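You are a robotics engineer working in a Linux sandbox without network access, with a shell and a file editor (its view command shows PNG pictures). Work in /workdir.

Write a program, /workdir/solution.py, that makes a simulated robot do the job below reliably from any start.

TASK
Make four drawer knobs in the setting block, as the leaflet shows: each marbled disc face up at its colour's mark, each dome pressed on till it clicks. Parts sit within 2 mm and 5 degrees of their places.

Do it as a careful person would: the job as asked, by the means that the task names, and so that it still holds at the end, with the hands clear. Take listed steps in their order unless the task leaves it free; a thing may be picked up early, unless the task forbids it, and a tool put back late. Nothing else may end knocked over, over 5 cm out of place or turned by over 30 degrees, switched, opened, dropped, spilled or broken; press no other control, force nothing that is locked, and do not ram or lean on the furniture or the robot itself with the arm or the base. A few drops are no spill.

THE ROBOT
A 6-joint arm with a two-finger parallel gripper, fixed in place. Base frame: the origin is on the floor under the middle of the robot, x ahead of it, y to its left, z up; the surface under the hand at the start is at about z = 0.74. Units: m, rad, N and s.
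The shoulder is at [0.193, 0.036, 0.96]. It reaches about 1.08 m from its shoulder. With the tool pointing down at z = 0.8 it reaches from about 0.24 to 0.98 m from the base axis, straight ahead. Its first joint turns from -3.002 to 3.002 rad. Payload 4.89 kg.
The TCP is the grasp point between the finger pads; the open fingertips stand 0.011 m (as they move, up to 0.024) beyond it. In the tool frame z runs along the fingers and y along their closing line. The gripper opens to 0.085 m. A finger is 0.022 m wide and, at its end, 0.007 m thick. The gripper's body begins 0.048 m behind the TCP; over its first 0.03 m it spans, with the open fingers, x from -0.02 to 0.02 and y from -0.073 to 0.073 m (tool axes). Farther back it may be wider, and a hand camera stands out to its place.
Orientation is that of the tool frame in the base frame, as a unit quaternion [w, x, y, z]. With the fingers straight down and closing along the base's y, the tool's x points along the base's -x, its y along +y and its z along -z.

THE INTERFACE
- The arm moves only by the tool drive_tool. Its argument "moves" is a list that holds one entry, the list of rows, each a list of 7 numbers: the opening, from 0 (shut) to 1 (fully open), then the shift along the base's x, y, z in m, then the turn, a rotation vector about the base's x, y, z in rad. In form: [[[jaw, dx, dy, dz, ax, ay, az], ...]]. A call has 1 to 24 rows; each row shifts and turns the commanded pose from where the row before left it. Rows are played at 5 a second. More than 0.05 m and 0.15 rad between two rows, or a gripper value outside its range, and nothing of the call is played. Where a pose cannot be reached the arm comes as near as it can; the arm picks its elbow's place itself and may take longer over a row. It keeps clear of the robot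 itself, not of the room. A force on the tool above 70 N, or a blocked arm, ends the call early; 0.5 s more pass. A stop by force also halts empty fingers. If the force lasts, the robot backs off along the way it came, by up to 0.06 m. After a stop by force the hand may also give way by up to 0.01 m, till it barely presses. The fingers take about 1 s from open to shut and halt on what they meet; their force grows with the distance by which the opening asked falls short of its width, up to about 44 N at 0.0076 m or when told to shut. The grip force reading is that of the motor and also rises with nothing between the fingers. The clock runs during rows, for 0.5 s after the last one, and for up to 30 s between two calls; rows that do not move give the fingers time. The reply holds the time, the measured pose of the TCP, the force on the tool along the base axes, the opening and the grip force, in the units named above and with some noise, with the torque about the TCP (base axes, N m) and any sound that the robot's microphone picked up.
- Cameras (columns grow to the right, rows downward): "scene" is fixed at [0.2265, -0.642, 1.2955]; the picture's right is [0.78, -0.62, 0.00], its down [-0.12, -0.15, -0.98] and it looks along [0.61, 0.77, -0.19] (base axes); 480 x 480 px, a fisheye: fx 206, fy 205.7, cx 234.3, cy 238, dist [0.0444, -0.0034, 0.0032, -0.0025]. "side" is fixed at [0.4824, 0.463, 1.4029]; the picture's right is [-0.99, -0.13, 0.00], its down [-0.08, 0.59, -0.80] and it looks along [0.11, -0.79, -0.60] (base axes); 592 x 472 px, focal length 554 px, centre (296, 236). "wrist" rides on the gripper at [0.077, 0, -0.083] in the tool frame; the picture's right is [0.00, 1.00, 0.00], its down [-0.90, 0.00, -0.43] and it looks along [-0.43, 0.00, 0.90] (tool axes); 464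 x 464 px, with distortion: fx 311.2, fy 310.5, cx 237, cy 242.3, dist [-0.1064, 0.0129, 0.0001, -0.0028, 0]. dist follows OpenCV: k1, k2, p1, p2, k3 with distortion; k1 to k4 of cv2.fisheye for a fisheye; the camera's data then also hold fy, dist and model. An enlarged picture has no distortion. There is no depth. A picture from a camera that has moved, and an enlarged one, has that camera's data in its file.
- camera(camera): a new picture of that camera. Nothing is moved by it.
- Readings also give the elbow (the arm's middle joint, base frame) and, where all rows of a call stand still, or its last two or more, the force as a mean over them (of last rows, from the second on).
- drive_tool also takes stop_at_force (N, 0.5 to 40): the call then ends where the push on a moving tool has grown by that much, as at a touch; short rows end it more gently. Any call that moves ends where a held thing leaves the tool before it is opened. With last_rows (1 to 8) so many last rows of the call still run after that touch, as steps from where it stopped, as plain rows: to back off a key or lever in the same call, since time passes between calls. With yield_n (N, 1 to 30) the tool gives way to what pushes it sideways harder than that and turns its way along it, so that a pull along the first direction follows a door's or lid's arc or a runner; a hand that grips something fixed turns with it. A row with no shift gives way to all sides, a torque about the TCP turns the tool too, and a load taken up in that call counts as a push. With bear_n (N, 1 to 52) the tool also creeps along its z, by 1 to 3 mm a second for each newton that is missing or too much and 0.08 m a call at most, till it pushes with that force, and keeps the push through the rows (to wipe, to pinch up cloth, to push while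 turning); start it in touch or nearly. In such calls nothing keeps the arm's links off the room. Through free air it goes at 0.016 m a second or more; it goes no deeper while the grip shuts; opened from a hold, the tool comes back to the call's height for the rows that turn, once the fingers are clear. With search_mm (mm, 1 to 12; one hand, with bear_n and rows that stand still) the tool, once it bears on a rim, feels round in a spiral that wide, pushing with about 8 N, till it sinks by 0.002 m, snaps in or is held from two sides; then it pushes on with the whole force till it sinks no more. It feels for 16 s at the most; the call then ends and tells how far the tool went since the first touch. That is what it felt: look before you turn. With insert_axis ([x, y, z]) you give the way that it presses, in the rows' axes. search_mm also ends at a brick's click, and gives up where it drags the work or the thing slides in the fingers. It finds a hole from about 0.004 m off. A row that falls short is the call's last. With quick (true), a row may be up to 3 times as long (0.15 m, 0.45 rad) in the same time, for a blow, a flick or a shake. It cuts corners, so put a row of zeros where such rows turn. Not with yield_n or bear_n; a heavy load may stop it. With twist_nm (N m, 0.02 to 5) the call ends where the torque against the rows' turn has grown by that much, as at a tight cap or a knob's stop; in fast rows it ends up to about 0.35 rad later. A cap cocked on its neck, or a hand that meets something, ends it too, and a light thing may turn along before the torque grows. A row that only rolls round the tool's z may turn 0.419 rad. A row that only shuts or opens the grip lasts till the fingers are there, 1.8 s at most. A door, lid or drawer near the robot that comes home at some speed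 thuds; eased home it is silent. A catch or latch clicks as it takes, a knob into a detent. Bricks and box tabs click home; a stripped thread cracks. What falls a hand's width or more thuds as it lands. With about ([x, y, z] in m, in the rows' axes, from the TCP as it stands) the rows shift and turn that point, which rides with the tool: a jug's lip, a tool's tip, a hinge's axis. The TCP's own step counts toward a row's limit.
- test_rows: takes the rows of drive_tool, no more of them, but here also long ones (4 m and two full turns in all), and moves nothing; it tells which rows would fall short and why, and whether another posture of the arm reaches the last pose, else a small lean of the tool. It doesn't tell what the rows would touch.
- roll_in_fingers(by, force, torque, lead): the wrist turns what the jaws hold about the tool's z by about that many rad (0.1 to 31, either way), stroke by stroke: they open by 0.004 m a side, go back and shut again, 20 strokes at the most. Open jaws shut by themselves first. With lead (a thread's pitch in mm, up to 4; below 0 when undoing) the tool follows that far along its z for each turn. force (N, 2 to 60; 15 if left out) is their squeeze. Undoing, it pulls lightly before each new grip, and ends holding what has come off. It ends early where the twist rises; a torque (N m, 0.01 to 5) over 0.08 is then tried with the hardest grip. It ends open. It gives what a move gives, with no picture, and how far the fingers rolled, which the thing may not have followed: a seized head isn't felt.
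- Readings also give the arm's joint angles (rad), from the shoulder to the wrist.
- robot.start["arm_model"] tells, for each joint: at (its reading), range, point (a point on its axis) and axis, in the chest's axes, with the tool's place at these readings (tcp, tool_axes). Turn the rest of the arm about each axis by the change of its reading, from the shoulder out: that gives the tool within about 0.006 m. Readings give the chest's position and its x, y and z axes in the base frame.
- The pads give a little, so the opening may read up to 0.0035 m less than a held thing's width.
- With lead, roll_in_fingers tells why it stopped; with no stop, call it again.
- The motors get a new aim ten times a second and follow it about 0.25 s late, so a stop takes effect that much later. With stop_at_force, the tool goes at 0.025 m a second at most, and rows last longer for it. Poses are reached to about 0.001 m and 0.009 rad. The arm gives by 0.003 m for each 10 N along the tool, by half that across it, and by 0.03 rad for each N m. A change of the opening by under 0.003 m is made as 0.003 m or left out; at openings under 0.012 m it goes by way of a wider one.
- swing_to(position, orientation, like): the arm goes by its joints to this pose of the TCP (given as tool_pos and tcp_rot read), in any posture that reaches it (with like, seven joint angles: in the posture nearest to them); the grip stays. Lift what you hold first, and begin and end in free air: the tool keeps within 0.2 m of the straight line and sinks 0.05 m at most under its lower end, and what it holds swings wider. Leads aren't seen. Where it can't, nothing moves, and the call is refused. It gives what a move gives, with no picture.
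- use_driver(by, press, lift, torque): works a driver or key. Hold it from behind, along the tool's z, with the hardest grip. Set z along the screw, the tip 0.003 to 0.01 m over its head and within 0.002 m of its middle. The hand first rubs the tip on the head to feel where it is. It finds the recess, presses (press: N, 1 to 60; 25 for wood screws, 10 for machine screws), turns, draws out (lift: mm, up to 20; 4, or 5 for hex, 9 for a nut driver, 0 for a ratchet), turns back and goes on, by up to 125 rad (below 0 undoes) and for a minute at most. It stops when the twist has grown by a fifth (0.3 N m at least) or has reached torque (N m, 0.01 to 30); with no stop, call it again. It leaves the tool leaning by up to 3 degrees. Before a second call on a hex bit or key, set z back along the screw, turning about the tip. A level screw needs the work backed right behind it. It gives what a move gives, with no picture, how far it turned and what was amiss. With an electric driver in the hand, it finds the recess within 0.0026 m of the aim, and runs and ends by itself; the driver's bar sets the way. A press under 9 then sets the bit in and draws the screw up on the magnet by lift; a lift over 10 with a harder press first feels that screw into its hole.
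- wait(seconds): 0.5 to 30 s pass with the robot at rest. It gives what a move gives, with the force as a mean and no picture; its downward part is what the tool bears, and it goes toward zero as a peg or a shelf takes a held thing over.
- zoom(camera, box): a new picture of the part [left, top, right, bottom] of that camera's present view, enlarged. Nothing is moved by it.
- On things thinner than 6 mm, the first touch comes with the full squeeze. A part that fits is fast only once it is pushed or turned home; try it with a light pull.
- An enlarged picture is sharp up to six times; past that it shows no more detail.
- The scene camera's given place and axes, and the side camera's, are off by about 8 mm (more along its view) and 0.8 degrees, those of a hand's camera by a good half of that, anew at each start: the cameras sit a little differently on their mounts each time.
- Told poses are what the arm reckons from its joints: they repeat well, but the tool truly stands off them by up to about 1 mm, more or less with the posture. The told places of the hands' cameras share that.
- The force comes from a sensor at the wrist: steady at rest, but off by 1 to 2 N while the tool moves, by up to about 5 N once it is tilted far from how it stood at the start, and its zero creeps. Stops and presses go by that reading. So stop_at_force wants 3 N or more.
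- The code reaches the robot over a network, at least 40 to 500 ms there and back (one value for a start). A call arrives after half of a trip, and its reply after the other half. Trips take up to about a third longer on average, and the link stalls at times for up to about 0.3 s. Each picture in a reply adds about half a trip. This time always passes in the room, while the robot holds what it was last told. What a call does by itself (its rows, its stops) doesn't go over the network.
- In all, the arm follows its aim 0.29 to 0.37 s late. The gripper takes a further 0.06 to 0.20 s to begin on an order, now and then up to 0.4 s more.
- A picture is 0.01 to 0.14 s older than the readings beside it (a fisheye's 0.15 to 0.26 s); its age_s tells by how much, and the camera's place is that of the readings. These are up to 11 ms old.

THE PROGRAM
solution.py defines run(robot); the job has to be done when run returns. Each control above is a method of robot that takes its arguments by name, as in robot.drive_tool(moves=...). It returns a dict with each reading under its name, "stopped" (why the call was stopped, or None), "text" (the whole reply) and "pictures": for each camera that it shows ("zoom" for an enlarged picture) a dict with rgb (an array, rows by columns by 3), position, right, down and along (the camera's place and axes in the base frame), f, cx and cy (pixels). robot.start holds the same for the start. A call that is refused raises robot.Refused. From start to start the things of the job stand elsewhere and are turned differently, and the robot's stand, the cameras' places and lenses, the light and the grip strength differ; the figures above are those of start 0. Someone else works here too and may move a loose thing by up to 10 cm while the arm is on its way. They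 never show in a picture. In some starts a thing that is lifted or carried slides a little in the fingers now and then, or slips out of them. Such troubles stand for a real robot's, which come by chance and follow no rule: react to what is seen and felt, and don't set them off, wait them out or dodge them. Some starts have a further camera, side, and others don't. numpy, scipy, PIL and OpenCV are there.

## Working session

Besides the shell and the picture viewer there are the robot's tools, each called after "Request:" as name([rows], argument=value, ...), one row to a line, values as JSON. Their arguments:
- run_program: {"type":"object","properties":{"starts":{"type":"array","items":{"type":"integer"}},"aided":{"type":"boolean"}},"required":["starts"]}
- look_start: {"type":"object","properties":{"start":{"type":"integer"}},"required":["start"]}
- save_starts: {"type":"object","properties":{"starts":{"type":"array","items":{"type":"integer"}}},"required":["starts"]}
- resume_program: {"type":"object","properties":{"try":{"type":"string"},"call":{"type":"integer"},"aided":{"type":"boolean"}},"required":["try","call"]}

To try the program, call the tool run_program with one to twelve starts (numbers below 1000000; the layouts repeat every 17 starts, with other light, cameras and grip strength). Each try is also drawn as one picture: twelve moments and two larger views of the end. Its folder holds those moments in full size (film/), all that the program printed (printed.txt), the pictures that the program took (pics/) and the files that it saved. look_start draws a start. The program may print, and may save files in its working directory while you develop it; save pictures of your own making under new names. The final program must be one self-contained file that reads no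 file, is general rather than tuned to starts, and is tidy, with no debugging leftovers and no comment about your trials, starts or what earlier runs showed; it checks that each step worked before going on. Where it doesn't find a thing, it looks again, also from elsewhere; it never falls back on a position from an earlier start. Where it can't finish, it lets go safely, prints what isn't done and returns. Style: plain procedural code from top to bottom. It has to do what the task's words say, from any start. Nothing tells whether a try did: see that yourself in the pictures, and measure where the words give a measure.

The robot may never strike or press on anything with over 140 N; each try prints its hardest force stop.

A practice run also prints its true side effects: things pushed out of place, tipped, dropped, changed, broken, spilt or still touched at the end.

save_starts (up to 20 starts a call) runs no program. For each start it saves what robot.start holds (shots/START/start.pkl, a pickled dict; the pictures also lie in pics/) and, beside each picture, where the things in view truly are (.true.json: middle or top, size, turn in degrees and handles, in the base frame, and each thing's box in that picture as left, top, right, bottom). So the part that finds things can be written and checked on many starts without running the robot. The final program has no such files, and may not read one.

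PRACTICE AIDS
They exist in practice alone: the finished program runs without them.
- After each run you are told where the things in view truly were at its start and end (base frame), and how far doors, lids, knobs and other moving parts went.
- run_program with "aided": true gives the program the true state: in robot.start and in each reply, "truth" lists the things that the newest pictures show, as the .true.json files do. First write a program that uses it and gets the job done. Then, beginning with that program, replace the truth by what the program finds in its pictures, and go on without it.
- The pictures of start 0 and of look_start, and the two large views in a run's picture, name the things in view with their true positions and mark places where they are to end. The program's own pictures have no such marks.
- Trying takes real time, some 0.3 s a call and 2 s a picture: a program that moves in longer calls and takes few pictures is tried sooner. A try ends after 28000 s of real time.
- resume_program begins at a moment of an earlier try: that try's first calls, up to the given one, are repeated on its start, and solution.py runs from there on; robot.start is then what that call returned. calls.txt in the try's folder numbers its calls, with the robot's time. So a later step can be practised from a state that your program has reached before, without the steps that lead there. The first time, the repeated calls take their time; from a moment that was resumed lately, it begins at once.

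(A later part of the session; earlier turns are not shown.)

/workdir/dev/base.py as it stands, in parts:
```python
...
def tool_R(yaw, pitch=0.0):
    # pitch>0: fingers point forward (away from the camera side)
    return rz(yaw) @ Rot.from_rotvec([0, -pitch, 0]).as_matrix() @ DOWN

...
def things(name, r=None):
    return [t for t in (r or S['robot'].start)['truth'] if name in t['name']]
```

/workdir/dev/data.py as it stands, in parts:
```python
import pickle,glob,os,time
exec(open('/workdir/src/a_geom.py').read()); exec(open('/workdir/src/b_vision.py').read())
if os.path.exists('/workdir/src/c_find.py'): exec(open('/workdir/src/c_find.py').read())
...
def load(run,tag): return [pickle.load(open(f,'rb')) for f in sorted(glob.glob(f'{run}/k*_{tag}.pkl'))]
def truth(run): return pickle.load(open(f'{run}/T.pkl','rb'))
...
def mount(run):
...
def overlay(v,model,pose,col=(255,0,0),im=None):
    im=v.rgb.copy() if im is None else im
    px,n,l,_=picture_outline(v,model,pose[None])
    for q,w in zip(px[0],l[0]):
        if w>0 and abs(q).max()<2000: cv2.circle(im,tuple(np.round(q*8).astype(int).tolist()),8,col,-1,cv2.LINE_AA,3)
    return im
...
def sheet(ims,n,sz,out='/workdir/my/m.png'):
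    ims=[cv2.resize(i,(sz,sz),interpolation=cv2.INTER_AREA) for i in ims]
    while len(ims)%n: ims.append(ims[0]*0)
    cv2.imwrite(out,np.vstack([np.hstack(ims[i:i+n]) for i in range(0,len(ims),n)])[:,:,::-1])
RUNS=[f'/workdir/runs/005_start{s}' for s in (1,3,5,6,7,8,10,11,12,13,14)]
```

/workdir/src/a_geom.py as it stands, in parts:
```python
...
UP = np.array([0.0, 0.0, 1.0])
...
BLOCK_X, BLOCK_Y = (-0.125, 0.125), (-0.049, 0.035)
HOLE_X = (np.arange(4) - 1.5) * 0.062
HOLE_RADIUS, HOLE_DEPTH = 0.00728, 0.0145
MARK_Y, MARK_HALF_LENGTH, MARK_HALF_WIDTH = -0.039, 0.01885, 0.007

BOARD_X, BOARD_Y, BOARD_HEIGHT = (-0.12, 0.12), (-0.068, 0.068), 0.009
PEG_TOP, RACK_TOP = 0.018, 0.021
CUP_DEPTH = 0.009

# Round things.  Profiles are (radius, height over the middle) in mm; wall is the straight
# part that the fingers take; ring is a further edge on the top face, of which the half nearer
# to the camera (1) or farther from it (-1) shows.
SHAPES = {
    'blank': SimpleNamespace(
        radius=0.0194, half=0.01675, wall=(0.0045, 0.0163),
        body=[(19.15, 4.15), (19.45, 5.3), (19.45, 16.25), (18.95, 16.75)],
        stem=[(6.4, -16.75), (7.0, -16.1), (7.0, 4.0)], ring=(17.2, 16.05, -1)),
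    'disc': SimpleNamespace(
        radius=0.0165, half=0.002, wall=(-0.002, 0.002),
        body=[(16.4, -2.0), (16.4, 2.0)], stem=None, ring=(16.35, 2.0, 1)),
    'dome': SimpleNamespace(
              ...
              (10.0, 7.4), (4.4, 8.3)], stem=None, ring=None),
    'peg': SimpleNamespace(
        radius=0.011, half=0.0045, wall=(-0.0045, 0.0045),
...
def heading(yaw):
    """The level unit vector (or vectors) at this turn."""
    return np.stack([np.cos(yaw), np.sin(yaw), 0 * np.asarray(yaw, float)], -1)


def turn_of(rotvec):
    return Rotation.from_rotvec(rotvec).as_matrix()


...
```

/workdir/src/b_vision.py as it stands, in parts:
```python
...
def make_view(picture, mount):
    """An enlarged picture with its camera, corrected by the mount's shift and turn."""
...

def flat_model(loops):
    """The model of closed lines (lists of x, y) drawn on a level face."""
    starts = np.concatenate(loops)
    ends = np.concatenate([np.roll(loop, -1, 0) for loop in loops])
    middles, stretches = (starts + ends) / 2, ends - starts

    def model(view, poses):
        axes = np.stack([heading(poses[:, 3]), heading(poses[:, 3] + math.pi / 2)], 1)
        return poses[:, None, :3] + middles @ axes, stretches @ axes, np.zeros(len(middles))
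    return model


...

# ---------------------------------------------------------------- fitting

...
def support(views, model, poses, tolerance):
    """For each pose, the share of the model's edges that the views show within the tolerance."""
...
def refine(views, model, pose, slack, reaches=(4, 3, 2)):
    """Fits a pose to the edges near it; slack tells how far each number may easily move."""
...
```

```bash
cd /workdir && cat dev/base.py && cat dev/e3.py && cat dev/e4.py; cat /tmp/c.py; cat dev/mont.py
```

```text
import math
import numpy as np
import cv2
from scipy.spatial.transform import Rotation as Rot

S = {}

def quat_R(q):
    return Rot.from_quat([q[1], q[2], q[3], q[0]]).as_matrix()

def R_quat(R):
    q = Rot.from_matrix(R).as_quat()
    return [float(q[3]), float(q[0]), float(q[1]), float(q[2])]

DOWN = np.array([[-1., 0, 0], [0, 1, 0], [0, 0, -1]])

def rz(a):
    return Rot.from_rotvec([0, 0, a]).as_matrix()

def tool_R(yaw, pitch=0.0):
    # pitch>0: fingers point forward (away from the camera side)
    return rz(yaw) @ Rot.from_rotvec([0, -pitch, 0]).as_matrix() @ DOWN

def init(robot):
    S['robot'] = robot
    r = robot.start
    S['p'] = np.array(r['tool_pos']); S['R'] = quat_R(r['tcp_rot']); S['jaw'] = min(1, r['finger_gap'] / 0.085)
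    S['last'] = r

def drive(rows, **kw):
    r = S['robot'].drive_tool(moves=[[[float(v) for v in row] for row in rows]], **kw)
    S['last'] = r
    return r

def move(p, R=None, gap=None, step=0.045, turn=0.14, hold=0, **kw):
    R = S['R'] if R is None else R
    if gap is not None: S['jaw'] = min(1, max(0, gap / 0.085))
    d = np.array(p) - S['p']; w = Rot.from_matrix(R @ S['R'].T).as_rotvec()
    n = max(1, math.ceil(np.linalg.norm(d) / step), math.ceil(np.linalg.norm(w) / turn))
    rows = [[S['jaw'], *(d / n), *(w / n)]] * n + [[S['jaw'], 0, 0, 0, 0, 0, 0]] * hold
    for i in range(0, len(rows), 24):
        r = drive(rows[i:i + 24], **kw)
        if r['stopped']:
            S['p'] = np.array(r['tool_pos']); S['R'] = quat_R(r['tcp_rot'])
            return r
    S['p'] = np.array(p, float); S['R'] = R
    return r

def wrist_pixel(pt):
    w = S['robot'].start['pictures']['wrist']; r0 = S['robot'].start
    R0 = quat_R(r0['tcp_rot']); C = R0.T @ np.array([w['right'], w['down'], w['along']]).T; c = R0.T @ (w['position'] - r0['tool_pos'])
    r = S['last']; R = quat_R(r['tcp_rot'])
    q = (R @ C).T @ (np.array(pt) - (np.array(r['tool_pos']) + R @ c))
    K = np.array([[w['f'], 0, w['cx']], [0, w.get('fy', w['f']), w['cy']], [0, 0, 1]])
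    uv = cv2.projectPoints(q[None], np.zeros(3), np.zeros(3), K, np.array(w.get('dist', np.zeros(5))))[0].ravel()
    return uv, w['f'] / q[2]

def zoom_at(pt, half, tag=None):
    uv, k = wrist_pixel(pt); h = min(232, max(38, half * k))
    uv = np.clip(uv, h, 464 - h)
    r = S['robot'].zoom(camera='wrist', box=[int(uv[0] - h), int(uv[1] - h), int(uv[0] + h), int(uv[1] + h)])
    keep(r, 'zoom', tag)
    return r

def keep(r, cam, tag):
    import pickle
    S['n'] = S.get('n', 0) + 1
    pickle.dump(dict(pic=r['pictures'][cam], truth=r.get('truth'), last={k: v for k, v in S['last'].items() if k not in ('pictures',)}, tag=tag), open('k%03d_%s.pkl' % (S['n'], tag), 'wb'))

def things(name, r=None):
    return [t for t in (r or S['robot'].start)['truth'] if name in t['name']]
def C(r, cal):
    c = cam(r['pictures']['zoom'], np.r_[cal, 0]); c['c'] = c['c'] - .5; return c

def brief(r):
    print('   ', r['time'], r['tool_pos'], r['contact_force'], r['finger_gap'], r['gripper_force'], r['stopped'], [l for l in r['text'].split('\n') if l.split(':')[0] not in ('time', 'tool_pos', 'tcp_rot', 'contact_force', 'moment', 'finger_gap', 'gripper_force', 'joint angles', 'elbow', 'chest position', 'chest axes', "joints allow a turn about the tool's z of")])

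def fine(p, R=None):
    r = move(p, R, hold=2); Rw = S['R']
    for i in range(2):
        e = np.array(p) - r['tool_pos']; w = Rot.from_matrix(Rw @ quat_R(r['tcp_rot']).T).as_rotvec()
        print('   err', (e * 1000).round(2), (w * 1000).round(1))
        if np.linalg.norm(e) < 0.00015: break
        r = drive([[S['jaw'], *e, 0, 0, 0], [S['jaw'], 0, 0, 0, 0, 0, 0]])
    return r

def run(robot):
    init(robot)
    tb = things('setting block')[0]; yb = math.radians(tb['yaw'])
    b = np.array(tb['centre']) + [-0.007 * math.sin(yb), 0.007 * math.cos(yb), 0.016]
    az = math.atan2(b[1], b[0] - 0.06)
    move([*(b[:2] * 0.8), 1.0], tool_R(az))
    G = np.array([.062, .00728, -.039, .01885, .007]); x0 = np.r_[b, yb]; K = []; O = []
    for dy, pitch, h, back in [(0, 0, 0.12, 0.03), (0.9, 0, 0.10, 0.0), (0, 0.5, 0.10, 0.06), (-0.9, 0, 0.10, 0)]:
        y = az + dy
        move(b + [-back * math.cos(y), -back * math.sin(y), h], tool_R(y, pitch), hold=2)
        K.append(zoom_at(b, 0.125, 'cal'))
        O.append(fit([C(K[-1], np.zeros(6))], lambda x, c: blockpts(x, G), x0, [14, 12, 8, 5, 3, 2, 2])[1][0])
    o = least_squares(lambda p: np.concatenate([((proj(C(k, p[:6]), blockpts(p[6:], G)[0]) - e) * n).sum(1) * w for k, (e, n, w) in zip(K, O)]), np.r_[np.zeros(6), x0], loss='cauchy', f_scale=.4, x_scale=1e-3)
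    cal, xb = o.x[:6], o.x[6:]; print(o.x.round(4), o.cost); np.save('cal.npy', o.x)
    ux = np.array([math.cos(xb[3]), math.sin(xb[3]), 0]); hole = xb[:3] - 1.5 * .062 * ux
    yp = xb[3] + math.pi / 2
    for g in (0.0, 0.034, 0.06):
        q = xb[:3] + np.cross([0, 0, 1], ux) * -0.022
        move(q + [0, 0, 0.04], tool_R(yp), gap=g, hold=4)
        fine(q + [0, 0, 0.027])
        for k in range(8):
            brief(move(q + [0, 0, 0.026 - 0.001 * k], hold=2))
            if abs(S['last']['contact_force'][2]) > 7: break
        move(q + [0, 0, 0.04])
    def look(t, tag):
        cs = []
        for dy in (-0.6, 0.6):
            y = -0.78 + dy
            move([t[0] - 0.075 * math.cos(y), t[1] - 0.075 * math.sin(y), 0.84], tool_R(y), gap=0.085, hold=2)
            cs.append(C(zoom_at(t, 0.04, tag), cal))
        return cs
    for name, t, zt, gap, seat in (('blank', [0.798, -0.145, 0.7825], 0.773, 0.0386, 0.772 + 0.024 - 0.0225), ('teal', [0.746, -0.089, 0.762], 0.7585, 0.033, None), ('dome', [0.442, -0.401, 0.757], 0.7545, 0.034, None)):
        t = np.array(t); move([*S['p'][:2], 0.88])
        look(t, name)
        move([*t[:2], 0.83], tool_R(-0.78), gap=gap + 0.012, hold=3)
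        brief(fine([*t[:2], zt + 0.0235]))
        brief(move(S['p'], gap=0.0))
        brief(move(S['p'], hold=2))
        brief(move([*t[:2], 0.88]))
        fine([*hole[:2], 0.88], tool_R(yp))
        c = C(zoom_at(S['p'] + [0, 0, -0.022], 0.028, 'held' + name), cal)
        zoom_at(hole, 0.03, 'target' + name)
        off = np.zeros(2)
        if name != 'dome':
            r_, h_ = (.0191, 0.7823) if name == 'blank' else (.0165, 0.762)
            x = fit([c], lambda x, c: ring(x[:3], [0, 0, 1], r_, 0, 96), [*S['p'][:2], 0.88 - 0.0235 + h_ - zt], [15, 10, 5, 3, 2])[0]
            off = x[:2] - S['last']['tool_pos'][:2]; print('held', (x - S['last']['tool_pos']) * 1000, (-0.0235 + h_ - zt) * 1000)
        q = hole[:2] - off
        if name == 'blank':
            fine([*q, 0.772 + 0.024 + 0.0235 + 0.003])
            brief(move([*q, seat + 0.0235], step=0.002, stop_at_force=4))
        else:
            fine([*q, rim + 0.0235 + 0.009])
            brief(move([*q, rim + 0.0235 - 0.002], step=0.001, stop_at_force=4))
        brief(move(S['p'], hold=2))
        brief(move(S['p'], gap=gap + 0.01))
        brief(move([*q, 0.87], hold=1))
        r = zoom_at(hole + [0, 0, 0.015], 0.03, 'placed' + name)
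        for th in things(name, r):
            if np.linalg.norm(np.array(th['centre'][:2]) - hole[:2]) < 0.03:
                print(th, hole)
                if name == 'blank': rim = th['foot_top_z'][1]
    move([*hole[:2], rim + 0.05], gap=0, hold=4)
    brief(move([*hole[:2], rim + 0.03], step=0.001, stop_at_force=4))
    for k in range(20):
        brief(move(S['p'] - [0, 0, 0.001], hold=2))
        if abs(S['last']['contact_force'][2]) > 50: break
    brief(move([*hole[:2], 0.87], gap=0.085, hold=3))
    r = zoom_at(hole + [0, 0, 0.015], 0.03, 'pressed')
    print([th for th in r['truth'] if np.linalg.norm(np.array(th['centre'][:2]) - hole[:2]) < 0.03])
def full(tag, box=(0, 0, 464, 464)):
    r = S['robot'].zoom(camera='wrist', box=list(box)); keep(r, 'zoom', tag)
    for t in r['truth']: S['T'][(t['name'], tuple(t['centre']))] = t
    return r

def run(robot):
    init(robot)
    S['T'] = {(t['name'], tuple(t['centre'])): t for t in robot.start['truth']}
    azi = lambda p: math.atan2(p[1], p[0] - 0.06)
    pol = lambda a, r, z: [0.06 + r * math.cos(a), r * math.sin(a), z]
    b = np.array(things('setting block')[0]['centre']) + [0, 0, 0.016]
    az = azi(b)
    for a in (azi(S['p']), az - 0.35, az, az + 0.35):
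        move(pol(a, 0.42, 1.10), tool_R(a, 0.45), hold=1); full('survey')
    for dy, pitch, h, back in [(0, 0, 0.12, 0.03), (0.9, 0, 0.10, 0.0), (0, 0.5, 0.10, 0.06), (-0.9, 0, 0.10, 0)]:
        y = az + dy
        move(b + [-back * math.cos(y), -back * math.sin(y), h], tool_R(y, pitch), hold=2)
        zoom_at(b, 0.125, 'cal')
    move([*S['p'][:2], 1.05], tool_R(az))
    nrm = math.radians(things('teal')[0]['yaw'] + 90); nrm = math.atan2(math.sin(nrm), math.cos(nrm))
    for grp in (things('knob blank') + things('disc'), things('clear dome')):
        c = np.mean([t['centre'] for t in grp], 0)
        for off in ([0.04, 0.04, 0], [-0.03, -0.03, 0]):
            q = c + off; a = azi(q); r = math.hypot(q[0] - 0.06, q[1]); rr = min(r, 0.8)
            move(pol(a, rr, 1.05), tool_R(a, math.atan2(r - rr, 0.3)), hold=2)
            full('over', (92, 20, 382, 310))
        sel = [t for t in grp if 'dome' in t['name'] or 'gold' in t['name'] or ('blank' in t['name'] and t['centre'][2] < 0.76)]
        if len(grp) > 4:
            rng = np.random.default_rng(int(abs(S['p'][0]) * 1e6))
            for rest in ([t for t in grp if t not in sel and 'blank' in t['name']], [t for t in grp if t not in sel and 'disc' in t['name']]):
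                sel.append(rest[rng.integers(len(rest))])
        for t in sel:
            for dy in (-0.65, 0.65):
                y = nrm + dy; p = t['centre']
                move([p[0] - 0.075 * math.cos(y), p[1] - 0.075 * math.sin(y), 0.84], tool_R(y), hold=2)
                zoom_at(p, 0.05, t['name'].split()[-1])
        move([*(S['p'][:2] * 0.9), 1.05], tool_R(azi(S['p'])))
    import pickle
    pickle.dump(list(S['T'].values()), open('T.pkl', 'wb'))
exec(open('/workdir/dev/data.py').read())
import sys
kind=sys.argv[1]; ims=[]
for run in RUNS:
    mt=mount(run); T=[t for t in truth(run) if t['name'].endswith(kind)]; K=load(run,kind)
    for a,b in zip(K[::2],K[1::2]):
        V=[make_view(k['pic'],mt) for k in (a,b)]
        c=on_plane(V[0],[232,232],.757); t=min(T,key=lambda t:flat_distance(t['centre'],c)); tc=np.array(t['centre'])
        t0=time.time(); pose,s=fit_part(V,kind,loose_seeds(kind,tc+[-.1,.1,.4],tc+rng.normal(size=3)*.002,.74))
        tilt=np.degrees(angle_between(pose[3:],UP)); e=(pose[:3]-tc)*1000
        bad=np.linalg.norm(e)>2.6 or abs(tilt-t['tilt'])>3.5
        print(run[-7:],e,round(tilt),t['tilt'],round(s,2),round(time.time()-t0,1),'BAD' if bad else '')
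        if bad: ims+=[label(overlay(v,part_model(kind,60),pose),run[-7:]+' %d %d'%(tilt,t['tilt'])) for v in V]
if ims: sheet(ims[:12],4,400)
import sys,cv2,numpy as np,os
out=sys.argv[1]; n=int(sys.argv[2]); sz=int(sys.argv[3]); fs=sys.argv[4:]
ims=[]
for f in fs:
    im=cv2.imread(f); h,w=im.shape[:2]; s=sz/max(h,w)
    im=cv2.resize(im,(round(w*s),round(h*s)),interpolation=cv2.INTER_AREA if s<1 else cv2.INTER_CUBIC)
    c=np.zeros((sz,sz,3),np.uint8); c[:im.shape[0],:im.shape[1]]=im
    cv2.putText(c,os.path.basename(f)[:-4][:26],(3,14),0,0.45,(0,0,255),1); ims.append(c)
while len(ims)%n: ims.append(ims[0]*0)
cv2.imwrite(out,np.vstack([np.hstack(ims[i:i+n]) for i in range(0,len(ims),n)]))
```

```bash
cd /workdir && python dev/mont.py my/m.png 3 520 start0/pics/000_scene.png start0/pics/000_wrist.png start0/pics/000_side.png && cat start0/pics/000_wrist.json && python - <<'E'
import pickle
s=pickle.load(open('shots/0/start.pkl','rb'))
for k,v in s.items():
    if k!='pictures': print(k,':',v)
E
```

```text
{"position": [0.231, -0.4072, 1.0756], "right": [-0.002, 1.0, -0.002], "down": [0.9025, 0.0026, 0.4306], "along": [0.4306, -0.0009, -0.9025], "f": 311.2, "cx": 237.0, "cy": 242.3, "fy": 310.5, "dist": [-0.1064, 0.0129, 0.0001, -0.0028, 0], "model": "radial", "age_s": 0.121}stopped : None
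text : time: 0.0
tool_pos: [0.3077, -0.4073, 0.9927]
tcp_rot: [0.0, -0.001, 1.0, 0.0]
contact_force: [0.0, 0.0, 0.0]
moment: [0.0, 0.0, 0.0]
finger_gap: 0.0851
gripper_force: 0.2
joint angles: [-1.309, -0.01, 0.0, 1.974, 1.963, 1.571, -1.311]
elbow: [0.066, 0.0061, 1.3848]
chest position: [-0.0, 0.0, 0.96]
chest axes: [[1.0, 0.0004, 0.0], [-0.0004, 1.0, 0.0], [0.0, 0.0, 1.0]]
time : 0.0
tool_pos : [0.3077, -0.4073, 0.9927]
tcp_rot : [0.0, -0.001, 1.0, 0.0]
contact_force : [0.0, 0.0, 0.0]
moment : [0.0, 0.0, 0.0]
finger_gap : 0.0851
gripper_force : 0.2
joint angles : [-1.309, -0.01, 0.0, 1.974, 1.963, 1.571, -1.311]
elbow : [0.066, 0.0061, 1.3848]
chest position : [-0.0, 0.0, 0.96]
chest axes : [[1.0, 0.0004, 0.0], [-0.0004, 1.0, 0.0], [0.0, 0.0, 1.0]]
arm_model : {'at': [-1.3097, -0.01082, 0.0, 1.97449, 1.96402, 1.57045, -1.31074], 'range': [[-2.96706, 2.96706], [-1.65806, 1.95477], [0.0, 0.0], [0.03491, 2.86234], [-1.15192, 4.76475], [-2.96706, 2.96706], [-3.05433, 3.05433]], 'point': [[0.06, 0.0, 0.0], [0.1933, 0.0356, 0.0], [0.1933, 0.0356, 0.0], [0.0656, 0.0063, 0.425], [0.159, -0.3436, 0.2749], [0.2817, -0.3108, 0.2749], [0.3076, -0.4074, 0.1749]], 'axis': [[0.0, 0.0, 1.0], [0.9661, 0.2581, 0.0], [0.0, 0.0, 0.0], [0.9661, 0.2581, 0.0], [-0.9661, -0.2581, 0.0], [-0.2581, 0.9661, -0.0003], [0.0003, -0.0002, -1.0]], 'slides': [False, False, False, False, False, False, False], 'tcp': [0.3076, -0.4075, 0.0329], 'tool_axes': [[-1.0, -0.0011, -0.0003], [-0.0011, 1.0, -0.0002], [0.0003, -0.0002, -1.0]]}
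```

View /workdir/my/m.png

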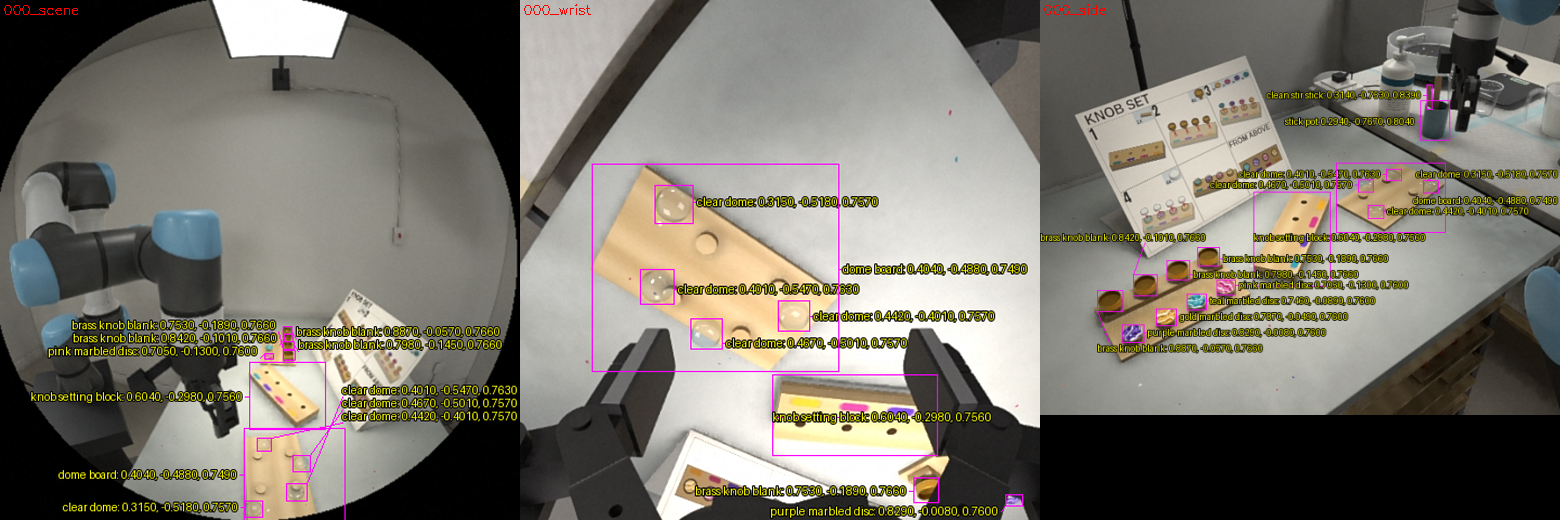

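```bash
cd /workdir && cat > /tmp/a.py <<'E'
exec(open('/workdir/dev/data.py').read())
ims=[]
for run in [RUNS[0],RUNS[4],RUNS[7]]:
    ims+=[k['pic']['rgb'] for k in load(run,'survey')][1:]+[k['pic']['rgb'] for k in load(run,'over')][::2]
sheet(ims,5,380)
for t in truth(RUNS[0]): print(t)
E
python /tmp/a.py
```

```text
{'name': 'knob setting block', 'centre': [0.594, -0.304, 0.756], 'size': [0.25, 0.084, 0.032], 'yaw': 27.0, 'tilt': 0, 'foot_top_z': [0.74, 0.772]}
{'name': 'brass knob blank', 'centre': [0.884, -0.051, 0.766], 'size': [0.039, 0.039, 0.034], 'yaw': -135.0, 'tilt': 0, 'foot_top_z': [0.749, 0.782]}
{'name': 'teal marbled disc', 'centre': [0.743, -0.084, 0.76], 'size': [0.033, 0.033, 0.004], 'yaw': -135.0, 'tilt': 0, 'foot_top_z': [0.758, 0.762]}
{'name': 'brass knob blank', 'centre': [0.872, -0.128, 0.754], 'size': [0.039, 0.039, 0.034], 'yaw': 114.0, 'tilt': 59, 'foot_top_z': [0.726, 0.782]}
{'name': 'purple marbled disc', 'centre': [0.825, -0.002, 0.76], 'size': [0.033, 0.033, 0.004], 'yaw': -85.0, 'tilt': 0, 'foot_top_z': [0.758, 0.762]}
{'name': 'brass knob blank', 'centre': [0.795, -0.139, 0.766], 'size': [0.039, 0.039, 0.034], 'yaw': -135.0, 'tilt': 0, 'foot_top_z': [0.749, 0.782]}
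{'name': 'pink marbled disc', 'centre': [0.702, -0.125, 0.76], 'size': [0.033, 0.033, 0.004], 'yaw': -35.0, 'tilt': 0, 'foot_top_z': [0.758, 0.762]}
{'name': 'brass knob blank', 'centre': [0.751, -0.184, 0.766], 'size': [0.039, 0.039, 0.034], 'yaw': -135.0, 'tilt': 0, 'foot_top_z': [0.749, 0.782]}
{'name': 'gold marbled disc', 'centre': [0.784, -0.043, 0.76], 'size': [0.033, 0.033, 0.004], 'yaw': 15.0, 'tilt': 0, 'foot_top_z': [0.758, 0.762]}
{'name': 'clear dome', 'centre': [0.4, -0.427, 0.766], 'size': [0.034, 0.034, 0.017], 'yaw': -138.0, 'tilt': 0, 'foot_top_z': [0.758, 0.775]}
{'name': 'clear dome', 'centre': [0.282, -0.54, 0.757], 'size': [0.034, 0.034, 0.017], 'yaw': 165.0, 'tilt': 0, 'foot_top_z': [0.749, 0.766]}
{'name': 'clear dome', 'centre': [0.466, -0.578, 0.748], 'size': [0.034, 0.034, 0.017], 'yaw': 144.0, 'tilt': 180, 'foot_top_z': [0.74, 0.757]}
{'name': 'clear dome', 'centre': [0.386, -0.59, 0.755], 'size': [0.034, 0.034, 0.017], 'yaw': -177.0, 'tilt': 31, 'foot_top_z': [0.736, 0.775]}
{'name': 'clean stir stick', 'centre': [0.314, -0.753, 0.839], 'size': [0.018, 0.002, 0.15], 'yaw': 126.0, 'tilt': 13, 'foot_top_z': [0.766, 0.913]}
{'name': 'clean stir stick', 'centre': [0.271, -0.757, 0.839], 'size': [0.018, 0.002, 0.15], 'yaw': -114.0, 'tilt': 13, 'foot_top_z': [0.766, 0.913]}
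{'name': 'dome board', 'centre': [0.381, -0.495, 0.749], 'size': [0.24, 0.136, 0.018], 'yaw': -138.0, 'tilt': 0, 'foot_top_z': [0.74, 0.758]}
{'name': 'blanks board', 'centre': [0.791, -0.09, 0.75], 'size': [0.24, 0.136, 0.021], 'yaw': -135.0, 'tilt': 0, 'foot_top_z': [0.74, 0.761]}
{'name': 'knob leaflet', 'centre': [0.813, -0.414, 0.873], 'size': [0.42, 0.193, 0.265], 'yaw': -135.0, 'tilt': 0, 'foot_top_z': [0.74, 1.005]}
```

View /workdir/my/m.png

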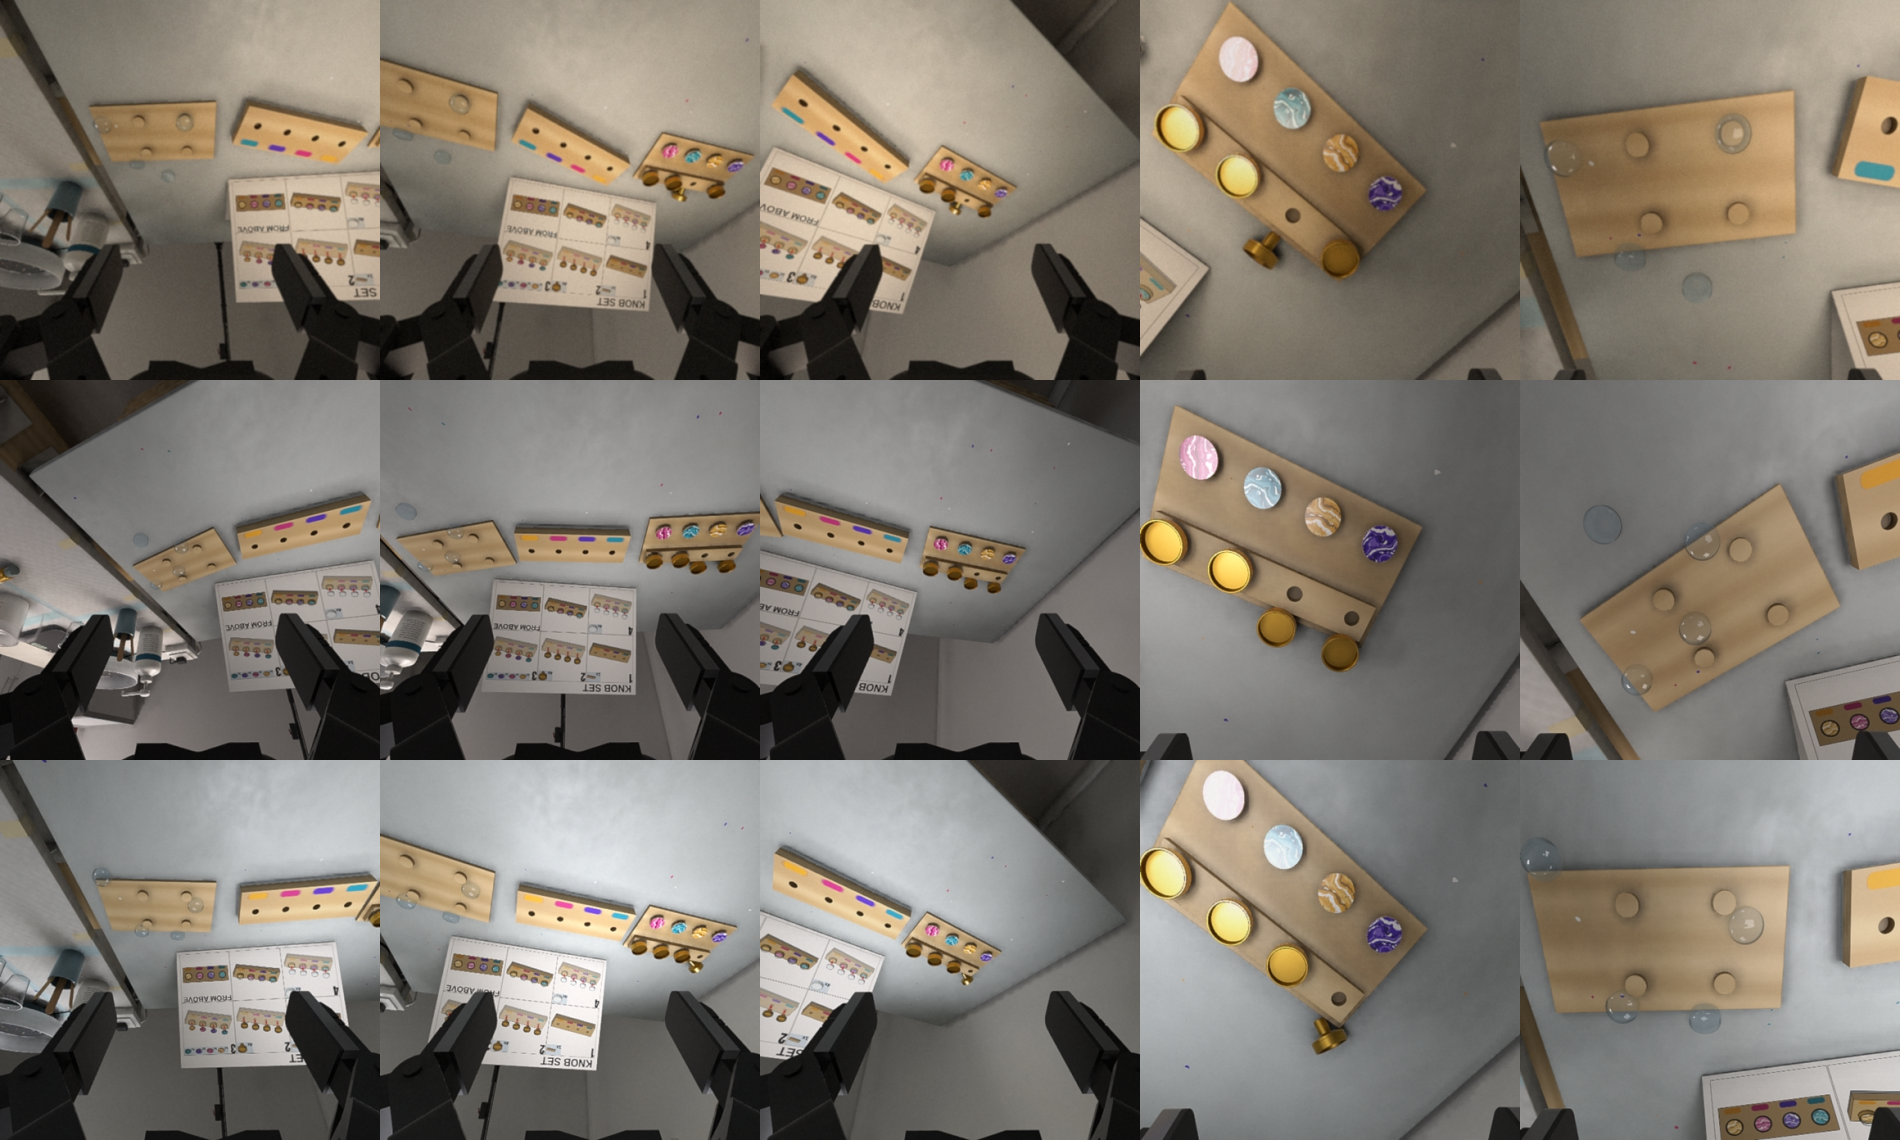

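```bash
cd /workdir && cat > /tmp/a.py <<'E'
import json,glob,math,numpy as np,pickle
for s in range(17):
    T={}
    for f in glob.glob(f'shots/{s}/pics/*.true.json'):
        d=json.load(open(f))
        for t in (d if isinstance(d,list) else d['things']): T[(t['name'],tuple(t['centre']))]=t
    T=list(T.values()); pickle.dump(T,open(f'shots/{s}/T.pkl','wb'))
    st=pickle.load(open(f'shots/{s}/start.pkl','rb'))
    L=[t for t in T if 'leaflet' in t['name']]
    out=f"{s:2d} tcp {np.round(st['tool_pos'],2)} "
    if not L: print(out,'noleaf'); continue
    L=L[0]; y=math.radians(L['yaw']); R=np.array([[math.cos(y),math.sin(y)],[-math.sin(y),math.cos(y)]]); o=np.array(L['centre'][:2])-0.0965*R[1]
    out+=f"leaf {o.round(2)} {L['yaw']:.0f} pan {(R@(np.array([.06,0])-o)).round(2)}"
    for n in ('setting block','blanks board','dome board','stick pot'):
        for t in T:
            if n in t['name']: out+=f" | {n[:5]} {(R@(np.array(t['centre'][:2])-o)).round(2)} {(t['yaw']-L['yaw']+180)%360-180:.0f}"
    print(out)
E
python /tmp/a.py; python - <<'E'
import pickle
print(set(t['name'] for s in range(17) for t in pickle.load(open(f'/workdir/shots/{s}/T.pkl','rb'))))
E
```

```text
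 0 tcp [ 0.31 -0.41  0.99]  noleaf
 1 tcp [ 0.34 -0.54  1.07]  noleaf
 2 tcp [ 0.56 -0.02  1.07]  noleaf
 3 tcp [ 0.46 -0.39  1.08]  noleaf
 4 tcp [ 0.45 -0.31  1.09]  noleaf
 5 tcp [ 0.26 -0.47  1.01]  noleaf
 6 tcp [0.34 0.38 1.03]  noleaf
 7 tcp [ 0.43 -0.48  1.02] leaf [ 0.6  -0.63] -145 pan [ 0.09 -0.83] | setti [ 0.01 -0.16] 5 | blank [-0.28 -0.2 ] 10 | dome  [ 0.27 -0.1 ] 18
 8 tcp [0.55 0.1  1.03]  noleaf
 9 tcp [0.63 0.07 1.02]  noleaf
10 tcp [0.63 0.08 1.08]  noleaf
11 tcp [ 0.51 -0.14  0.99]  noleaf
12 tcp [ 0.52 -0.22  1.09]  noleaf
13 tcp [ 0.43 -0.39  1.08] leaf [ 0.65 -0.47] -120 pan [-0.11 -0.75] | setti [-0.13 -0.16] -15 | dome  [ 0.14 -0.2 ] -12
14 tcp [ 0.56 -0.03  1.06]  noleaf
15 tcp [ 0.17 -0.42  0.99]  noleaf
16 tcp [0.31 0.51 1.04]  noleaf
{'purple marbled disc', 'gold bottle cap', 'blanks board', 'knob setting block', 'gold marbled disc', 'clear dome', 'gold bottle lid', 'knob leaflet', 'brass knob blank', 'stick pot', 'pink marbled disc', 'clean stir stick', 'dome board', 'teal marbled disc'}
```

```bash
cd /workdir && cat > /tmp/a.py <<'E'
exec(open('/workdir/dev/data.py').read())
for run in RUNS+['/workdir/runs/005_start16']:
    T=truth(run)
    L=[t for t in T if 'leaflet' in t['name']]
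    out=run[-7:]+' '
    if not L: print(out,'noleaf'); continue
    L=L[0]; y=math.radians(L['yaw']); R=np.array([[math.cos(y),math.sin(y)],[-math.sin(y),math.cos(y)]]); o=np.array(L['centre'][:2])-0.0965*R[1]
    out+=f"leaf {o.round(2)} {L['yaw']:.0f} pan {(R@(np.array([.06,0])-o)).round(2)}"
    for n in ('setting block','blanks board','dome board','stick pot'):
        for t in [t for t in T if n in t['name']][:1]: out+=f" | {n[:5]} {(R@(np.array(t['centre'][:2])-o)).round(2)} {(t['yaw']-L['yaw']+180)%360-180:.0f}"
    print(out)
    print('     domes',[tuple((R@(np.array(t['centre'][:2])-o)).round(2).tolist()) for t in T if 'clear dome' in t['name']],'blanks',[tuple((R@(np.array(t['centre'][:2])-o)).round(2).tolist()) for t in T if 'knob blank' in t['name'] and t['centre'][2]<.76])
E
python /tmp/a.py
```

```text
_start1 leaf [ 0.74 -0.35] -135 pan [ 0.24 -0.73] | setti [ 0.08 -0.14] 162 | blank [-0.21 -0.15] 0 | dome  [ 0.36 -0.15] -3
     domes [(0.3, -0.19), (0.46, -0.19), (0.36, -0.03), (0.43, -0.08)] blanks [(-0.24, -0.06)]
_start3 leaf [ 0.27 -0.73] -176 pan [ 0.16 -0.75] | setti [-0.13 -0.17] 93 | blank [-0.32 -0.14] -6 | dome  [ 0.23 -0.18] -7
     domes [(0.17, -0.21), (0.28, -0.23), (0.13, -0.11), (0.25, -0.13)] blanks []
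_start5 leaf [ 0.64 -0.49] -136 pan [ 0.07 -0.76] | setti [-0.05 -0.19] -10 | blank [-0.34 -0.18] 1 | dome  [ 0.24 -0.19] 13
     domes [(0.15, -0.28), (0.3, -0.22), (0.15, -0.19), (0.19, -0.08)] blanks [(-0.24, -0.11)]
_start6 leaf [0.82 0.24] -94 pan [ 0.29 -0.75] | setti [ 0.12 -0.16] 87 | blank [-0.18 -0.16] 6 | dome  [ 0.36 -0.13] 17
     domes [(0.34, -0.18), (0.42, -0.16), (0.33, -0.06), (0.42, 0.0)] blanks []
_start7 leaf [ 0.6  -0.63] -145 pan [ 0.09 -0.83] | setti [ 0.01 -0.16] 5 | blank [-0.28 -0.2 ] 10 | dome  [ 0.27 -0.1 ] 18
     domes [(0.26, -0.17), (0.35, -0.21), (0.29, -0.09), (0.37, -0.05)] blanks [(-0.39, -0.14), (-0.32, -0.13)]
_start8 leaf [0.95 0.19] -109 pan [ 0.47 -0.78] | setti [ 0.18 -0.14] 10 | blank [-0.09 -0.21] 19 | dome  [ 0.44 -0.03] 23 | stick [0.65 0.17] 109
     domes [(0.36, -0.08), (0.45, -0.02), (0.32, 0.06), (0.5, 0.05)] blanks [(-0.23, -0.16)]
start10 leaf [ 0.74 -0.37] -134 pan [ 0.21 -0.75] | setti [ 0.01 -0.17] 81 | blank [-0.24 -0.16] 1 | dome  [ 0.31 -0.16] 3
     domes [(0.2, -0.21), (0.26, -0.17), (0.22, -0.11), (0.32, -0.09)] blanks [(-0.1, -0.12)]
start11 leaf [ 0.68 -0.47] -133 pan [ 0.08 -0.78] | setti [-0.08 -0.15] 0 | blank [-0.35 -0.13] -2 | dome  [ 0.22 -0.15] -8
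     domes [(0.14, -0.16), (0.31, -0.24), (0.19, -0.07), (0.28, -0.1)] blanks [(-0.46, -0.05)]
start12  noleaf
start13 leaf [ 0.65 -0.47] -120 pan [-0.11 -0.75] | setti [-0.13 -0.16] -15 | blank [-0.39 -0.08] -15 | dome  [ 0.14 -0.2 ] -12
     domes [(0.08, -0.23), (0.16, -0.23), (0.06, -0.16), (0.11, -0.14)] blanks [(-0.34, -0.01)]
start14 leaf [ 0.72 -0.48] -145 pan [ 0.26 -0.77] | setti [ 0.06 -0.18] 65 | blank [-0.24 -0.22] 10 | dome  [ 0.3  -0.14] 9 | stick [0.55 0.05] 100
     domes [(0.29, -0.18), (0.4, -0.16), (0.22, -0.07), (0.33, -0.1)] blanks [(-0.12, -0.16)]
start16 leaf [0.73 0.24] -84 pan [ 0.17 -0.69] | setti [ 0.02 -0.18] 68 | blank [-0.26 -0.14] -5 | dome  [ 0.29 -0.23] -22 | stick [ 0.57 -0.09] 84
     domes [(0.19, -0.33), (0.31, -0.37), (0.23, -0.17), (0.31, -0.22)] blanks []
```

```bash
cd /workdir
python - <<'E'
import re
s=open('src/b_vision.py').read()
a=s.index('def flat_model(loops):'); b=s.index('# ---------------------------------------------------------------- fitting')
s=s[:a]+'''def line_model(loops, feet=()):
    """The model of closed lines on a level thing; of feet, only the sides facing the camera show."""
    starts = np.concatenate([*loops, *feet])
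    ends = np.concatenate([np.roll(loop, -1, 0) for loop in (*loops, *feet)])
    always = np.arange(len(starts)) < sum(len(loop) for loop in loops)

    def model(view, poses):
        axes = turn_of(-poses[:, 3:] * UP)
        points, along = poses[:, None, :3] + (starts + ends) / 2 @ axes, (ends - starts) @ axes
        facing = (np.cross(along, UP) * (view.eye - points)).sum(-1) > 0
        return points, along * (always | facing)[..., None], np.zeros(len(starts))
    return model


def polygon(corners, step):
    return np.concatenate([np.linspace(a, b, round(np.linalg.norm(b - a) / step), endpoint=False)
                           for a, b in zip(np.array(corners), np.roll(corners, -1, 0))])


def rectangle(xs, ys, z=0.0, step=0.012):
    return polygon([(xs[0], ys[0], z), (xs[1], ys[0], z), (xs[1], ys[1], z), (xs[0], ys[1], z)], step)


def circle(centre, radius, count=20):
    angles = (np.arange(count) + 0.5) * 2 * math.pi / count - math.pi / 2
    return heading(angles) * radius / math.cos(math.pi / count) + centre


def block_model(holes, border=False):
    """The block's marks, with the given holes and, if asked, the border of its top."""
    straight = MARK_HALF_LENGTH - MARK_HALF_WIDTH
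    half = np.concatenate([circle((straight, 0, 0), MARK_HALF_WIDTH)[:10],
                           [(x, MARK_HALF_WIDTH, 0) for x in np.linspace(straight, -straight, 9)[1:-1]]])
    loops = [np.concatenate([half, -half]) + (x, MARK_Y, 0) for x in HOLE_X]
    loops += [circle((HOLE_X[k], 0, 0), HOLE_RADIUS) for k in holes]
    return line_model(loops + ([rectangle(BLOCK_X, BLOCK_Y)] if border else []))


def board_model(name):
    loops = [rectangle(BOARD_X, BOARD_Y, BOARD_HEIGHT)]
    if name == 'rack':
        loops.append(rectangle(RACK_X, RACK_Y, RACK_TOP))
    else:
        loops += [circle((x, y, PEG_TOP), PEG_RADIUS, 10) for x, y in PEGS[name]]
    return line_model(loops, [rectangle(BOARD_X, BOARD_Y)])


def leaflet_model():
    width, depth, height = LEAFLET_HALF_WIDTH, LEAFLET_LEAN, LEAFLET_HEIGHT
    return line_model([polygon([(-width, 0, 0), (width, 0, 0), (width, depth, height),
                                (-width, depth, height)], 0.04)])


'''+s[b:]
open('src/b_vision.py','w').write(s)
s=open('src/a_geom.py').read()
a=s.index('BOARD_X, BOARD_Y'); b=s.index('# Round things.')
s=s[:a]+'''CUP_DEPTH = 0.009

# A board's pose is its middle on the table.  One bears the rack and the discs, one the domes.
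BOARD_X, BOARD_Y, BOARD_HEIGHT = (-0.12, 0.12), (-0.068, 0.068), 0.009
RACK_X, RACK_Y, RACK_TOP = (-0.113, 0.113), (0.018, 0.058), 0.021
PEG_RADIUS, PEG_TOP = 0.011, 0.018
PEGS = {'rack': [(x, -0.038) for x in (-0.087, -0.029, 0.029, 0.087)],
        'domes': [(x, y) for x in (-0.059, 0.030) for y in (-0.038, 0.038)]}

# The leaflet's pose is the middle of its lower edge; it leans back toward +y.
LEAFLET_HALF_WIDTH, LEAFLET_LEAN, LEAFLET_DEPTH, LEAFLET_HEIGHT = 0.211, 0.15, 0.2, 0.265

'''+s[b:]
a=s.index("    'peg': Simple"); b=s.index('}\n\nrng')
s=s[:a]+s[b:]
open('src/a_geom.py','w').write(s)
E
cat > /tmp/a.py <<'E'
exec(open('/workdir/dev/data.py').read())
ims=[]
for run in RUNS[:8]:
    mt=mount(run); V=[make_view(k['pic'],mt) for k in load(run,'over')]
    for name,tn,vs in (('rack','blanks board',V[:2]),('domes','dome board',V[2:])):
        t=[t for t in truth(run) if t['name']==tn][0]; x0=np.r_[t['centre'][:2],.74,math.radians(t['yaw'])]
        m=board_model(name); x=refine(vs,m,x0,(.003,.003,.0005,.02))
        print(run[-7:],name,(x-x0)*1000,support(vs,m,np.array([x0,x]),.001))
        if run in RUNS[:3]: ims.append(overlay(vs[1],m,x))
sheet(ims,3,620)
E
python /tmp/a.py
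```

```text
_start1 rack [-0.7  -1.   -2.16  3.48] [0.71 0.8 ]
_start1 domes [-0.65 -1.41 -2.77  4.65] [0.7  0.89]
_start3 rack [-0.08 -0.45 -3.04  4.71] [0.74 0.77]
_start3 domes [-0.57  0.55 -3.68  3.48] [0.75 0.89]
_start5 rack [ 0.47  0.53 -2.26  6.66] [0.73 0.8 ]
_start5 domes [-0.29 -0.35 -2.86 -3.45] [0.81 0.84]
_start6 rack [ 0.55  1.   -1.91 -0.94] [0.69 0.72]
_start6 domes [  1.13   0.79  -2.61 -13.37] [0.76 0.85]
_start7 rack [ 1.14 -0.31 -1.83  4.99] [0.75 0.83]
_start7 domes [ 1.24 -1.12 -2.31  1.4 ] [0.7  0.86]
_start8 rack [ 0.42 -0.87 -4.64  0.12] [0.66 0.78]
_start8 domes [-0.24 -0.81 -4.09  3.82] [0.68 0.84]
start10 rack [ 0.37  0.33 -2.28 -6.28] [0.75 0.83]
start10 domes [-0.69  0.15 -2.46 -9.97] [0.73 0.84]
start11 rack [ 0.66 -0.03 -3.37  6.42] [0.77 0.81]
start11 domes [ 1.19  0.02 -3.52 12.69] [0.74 0.91]
```

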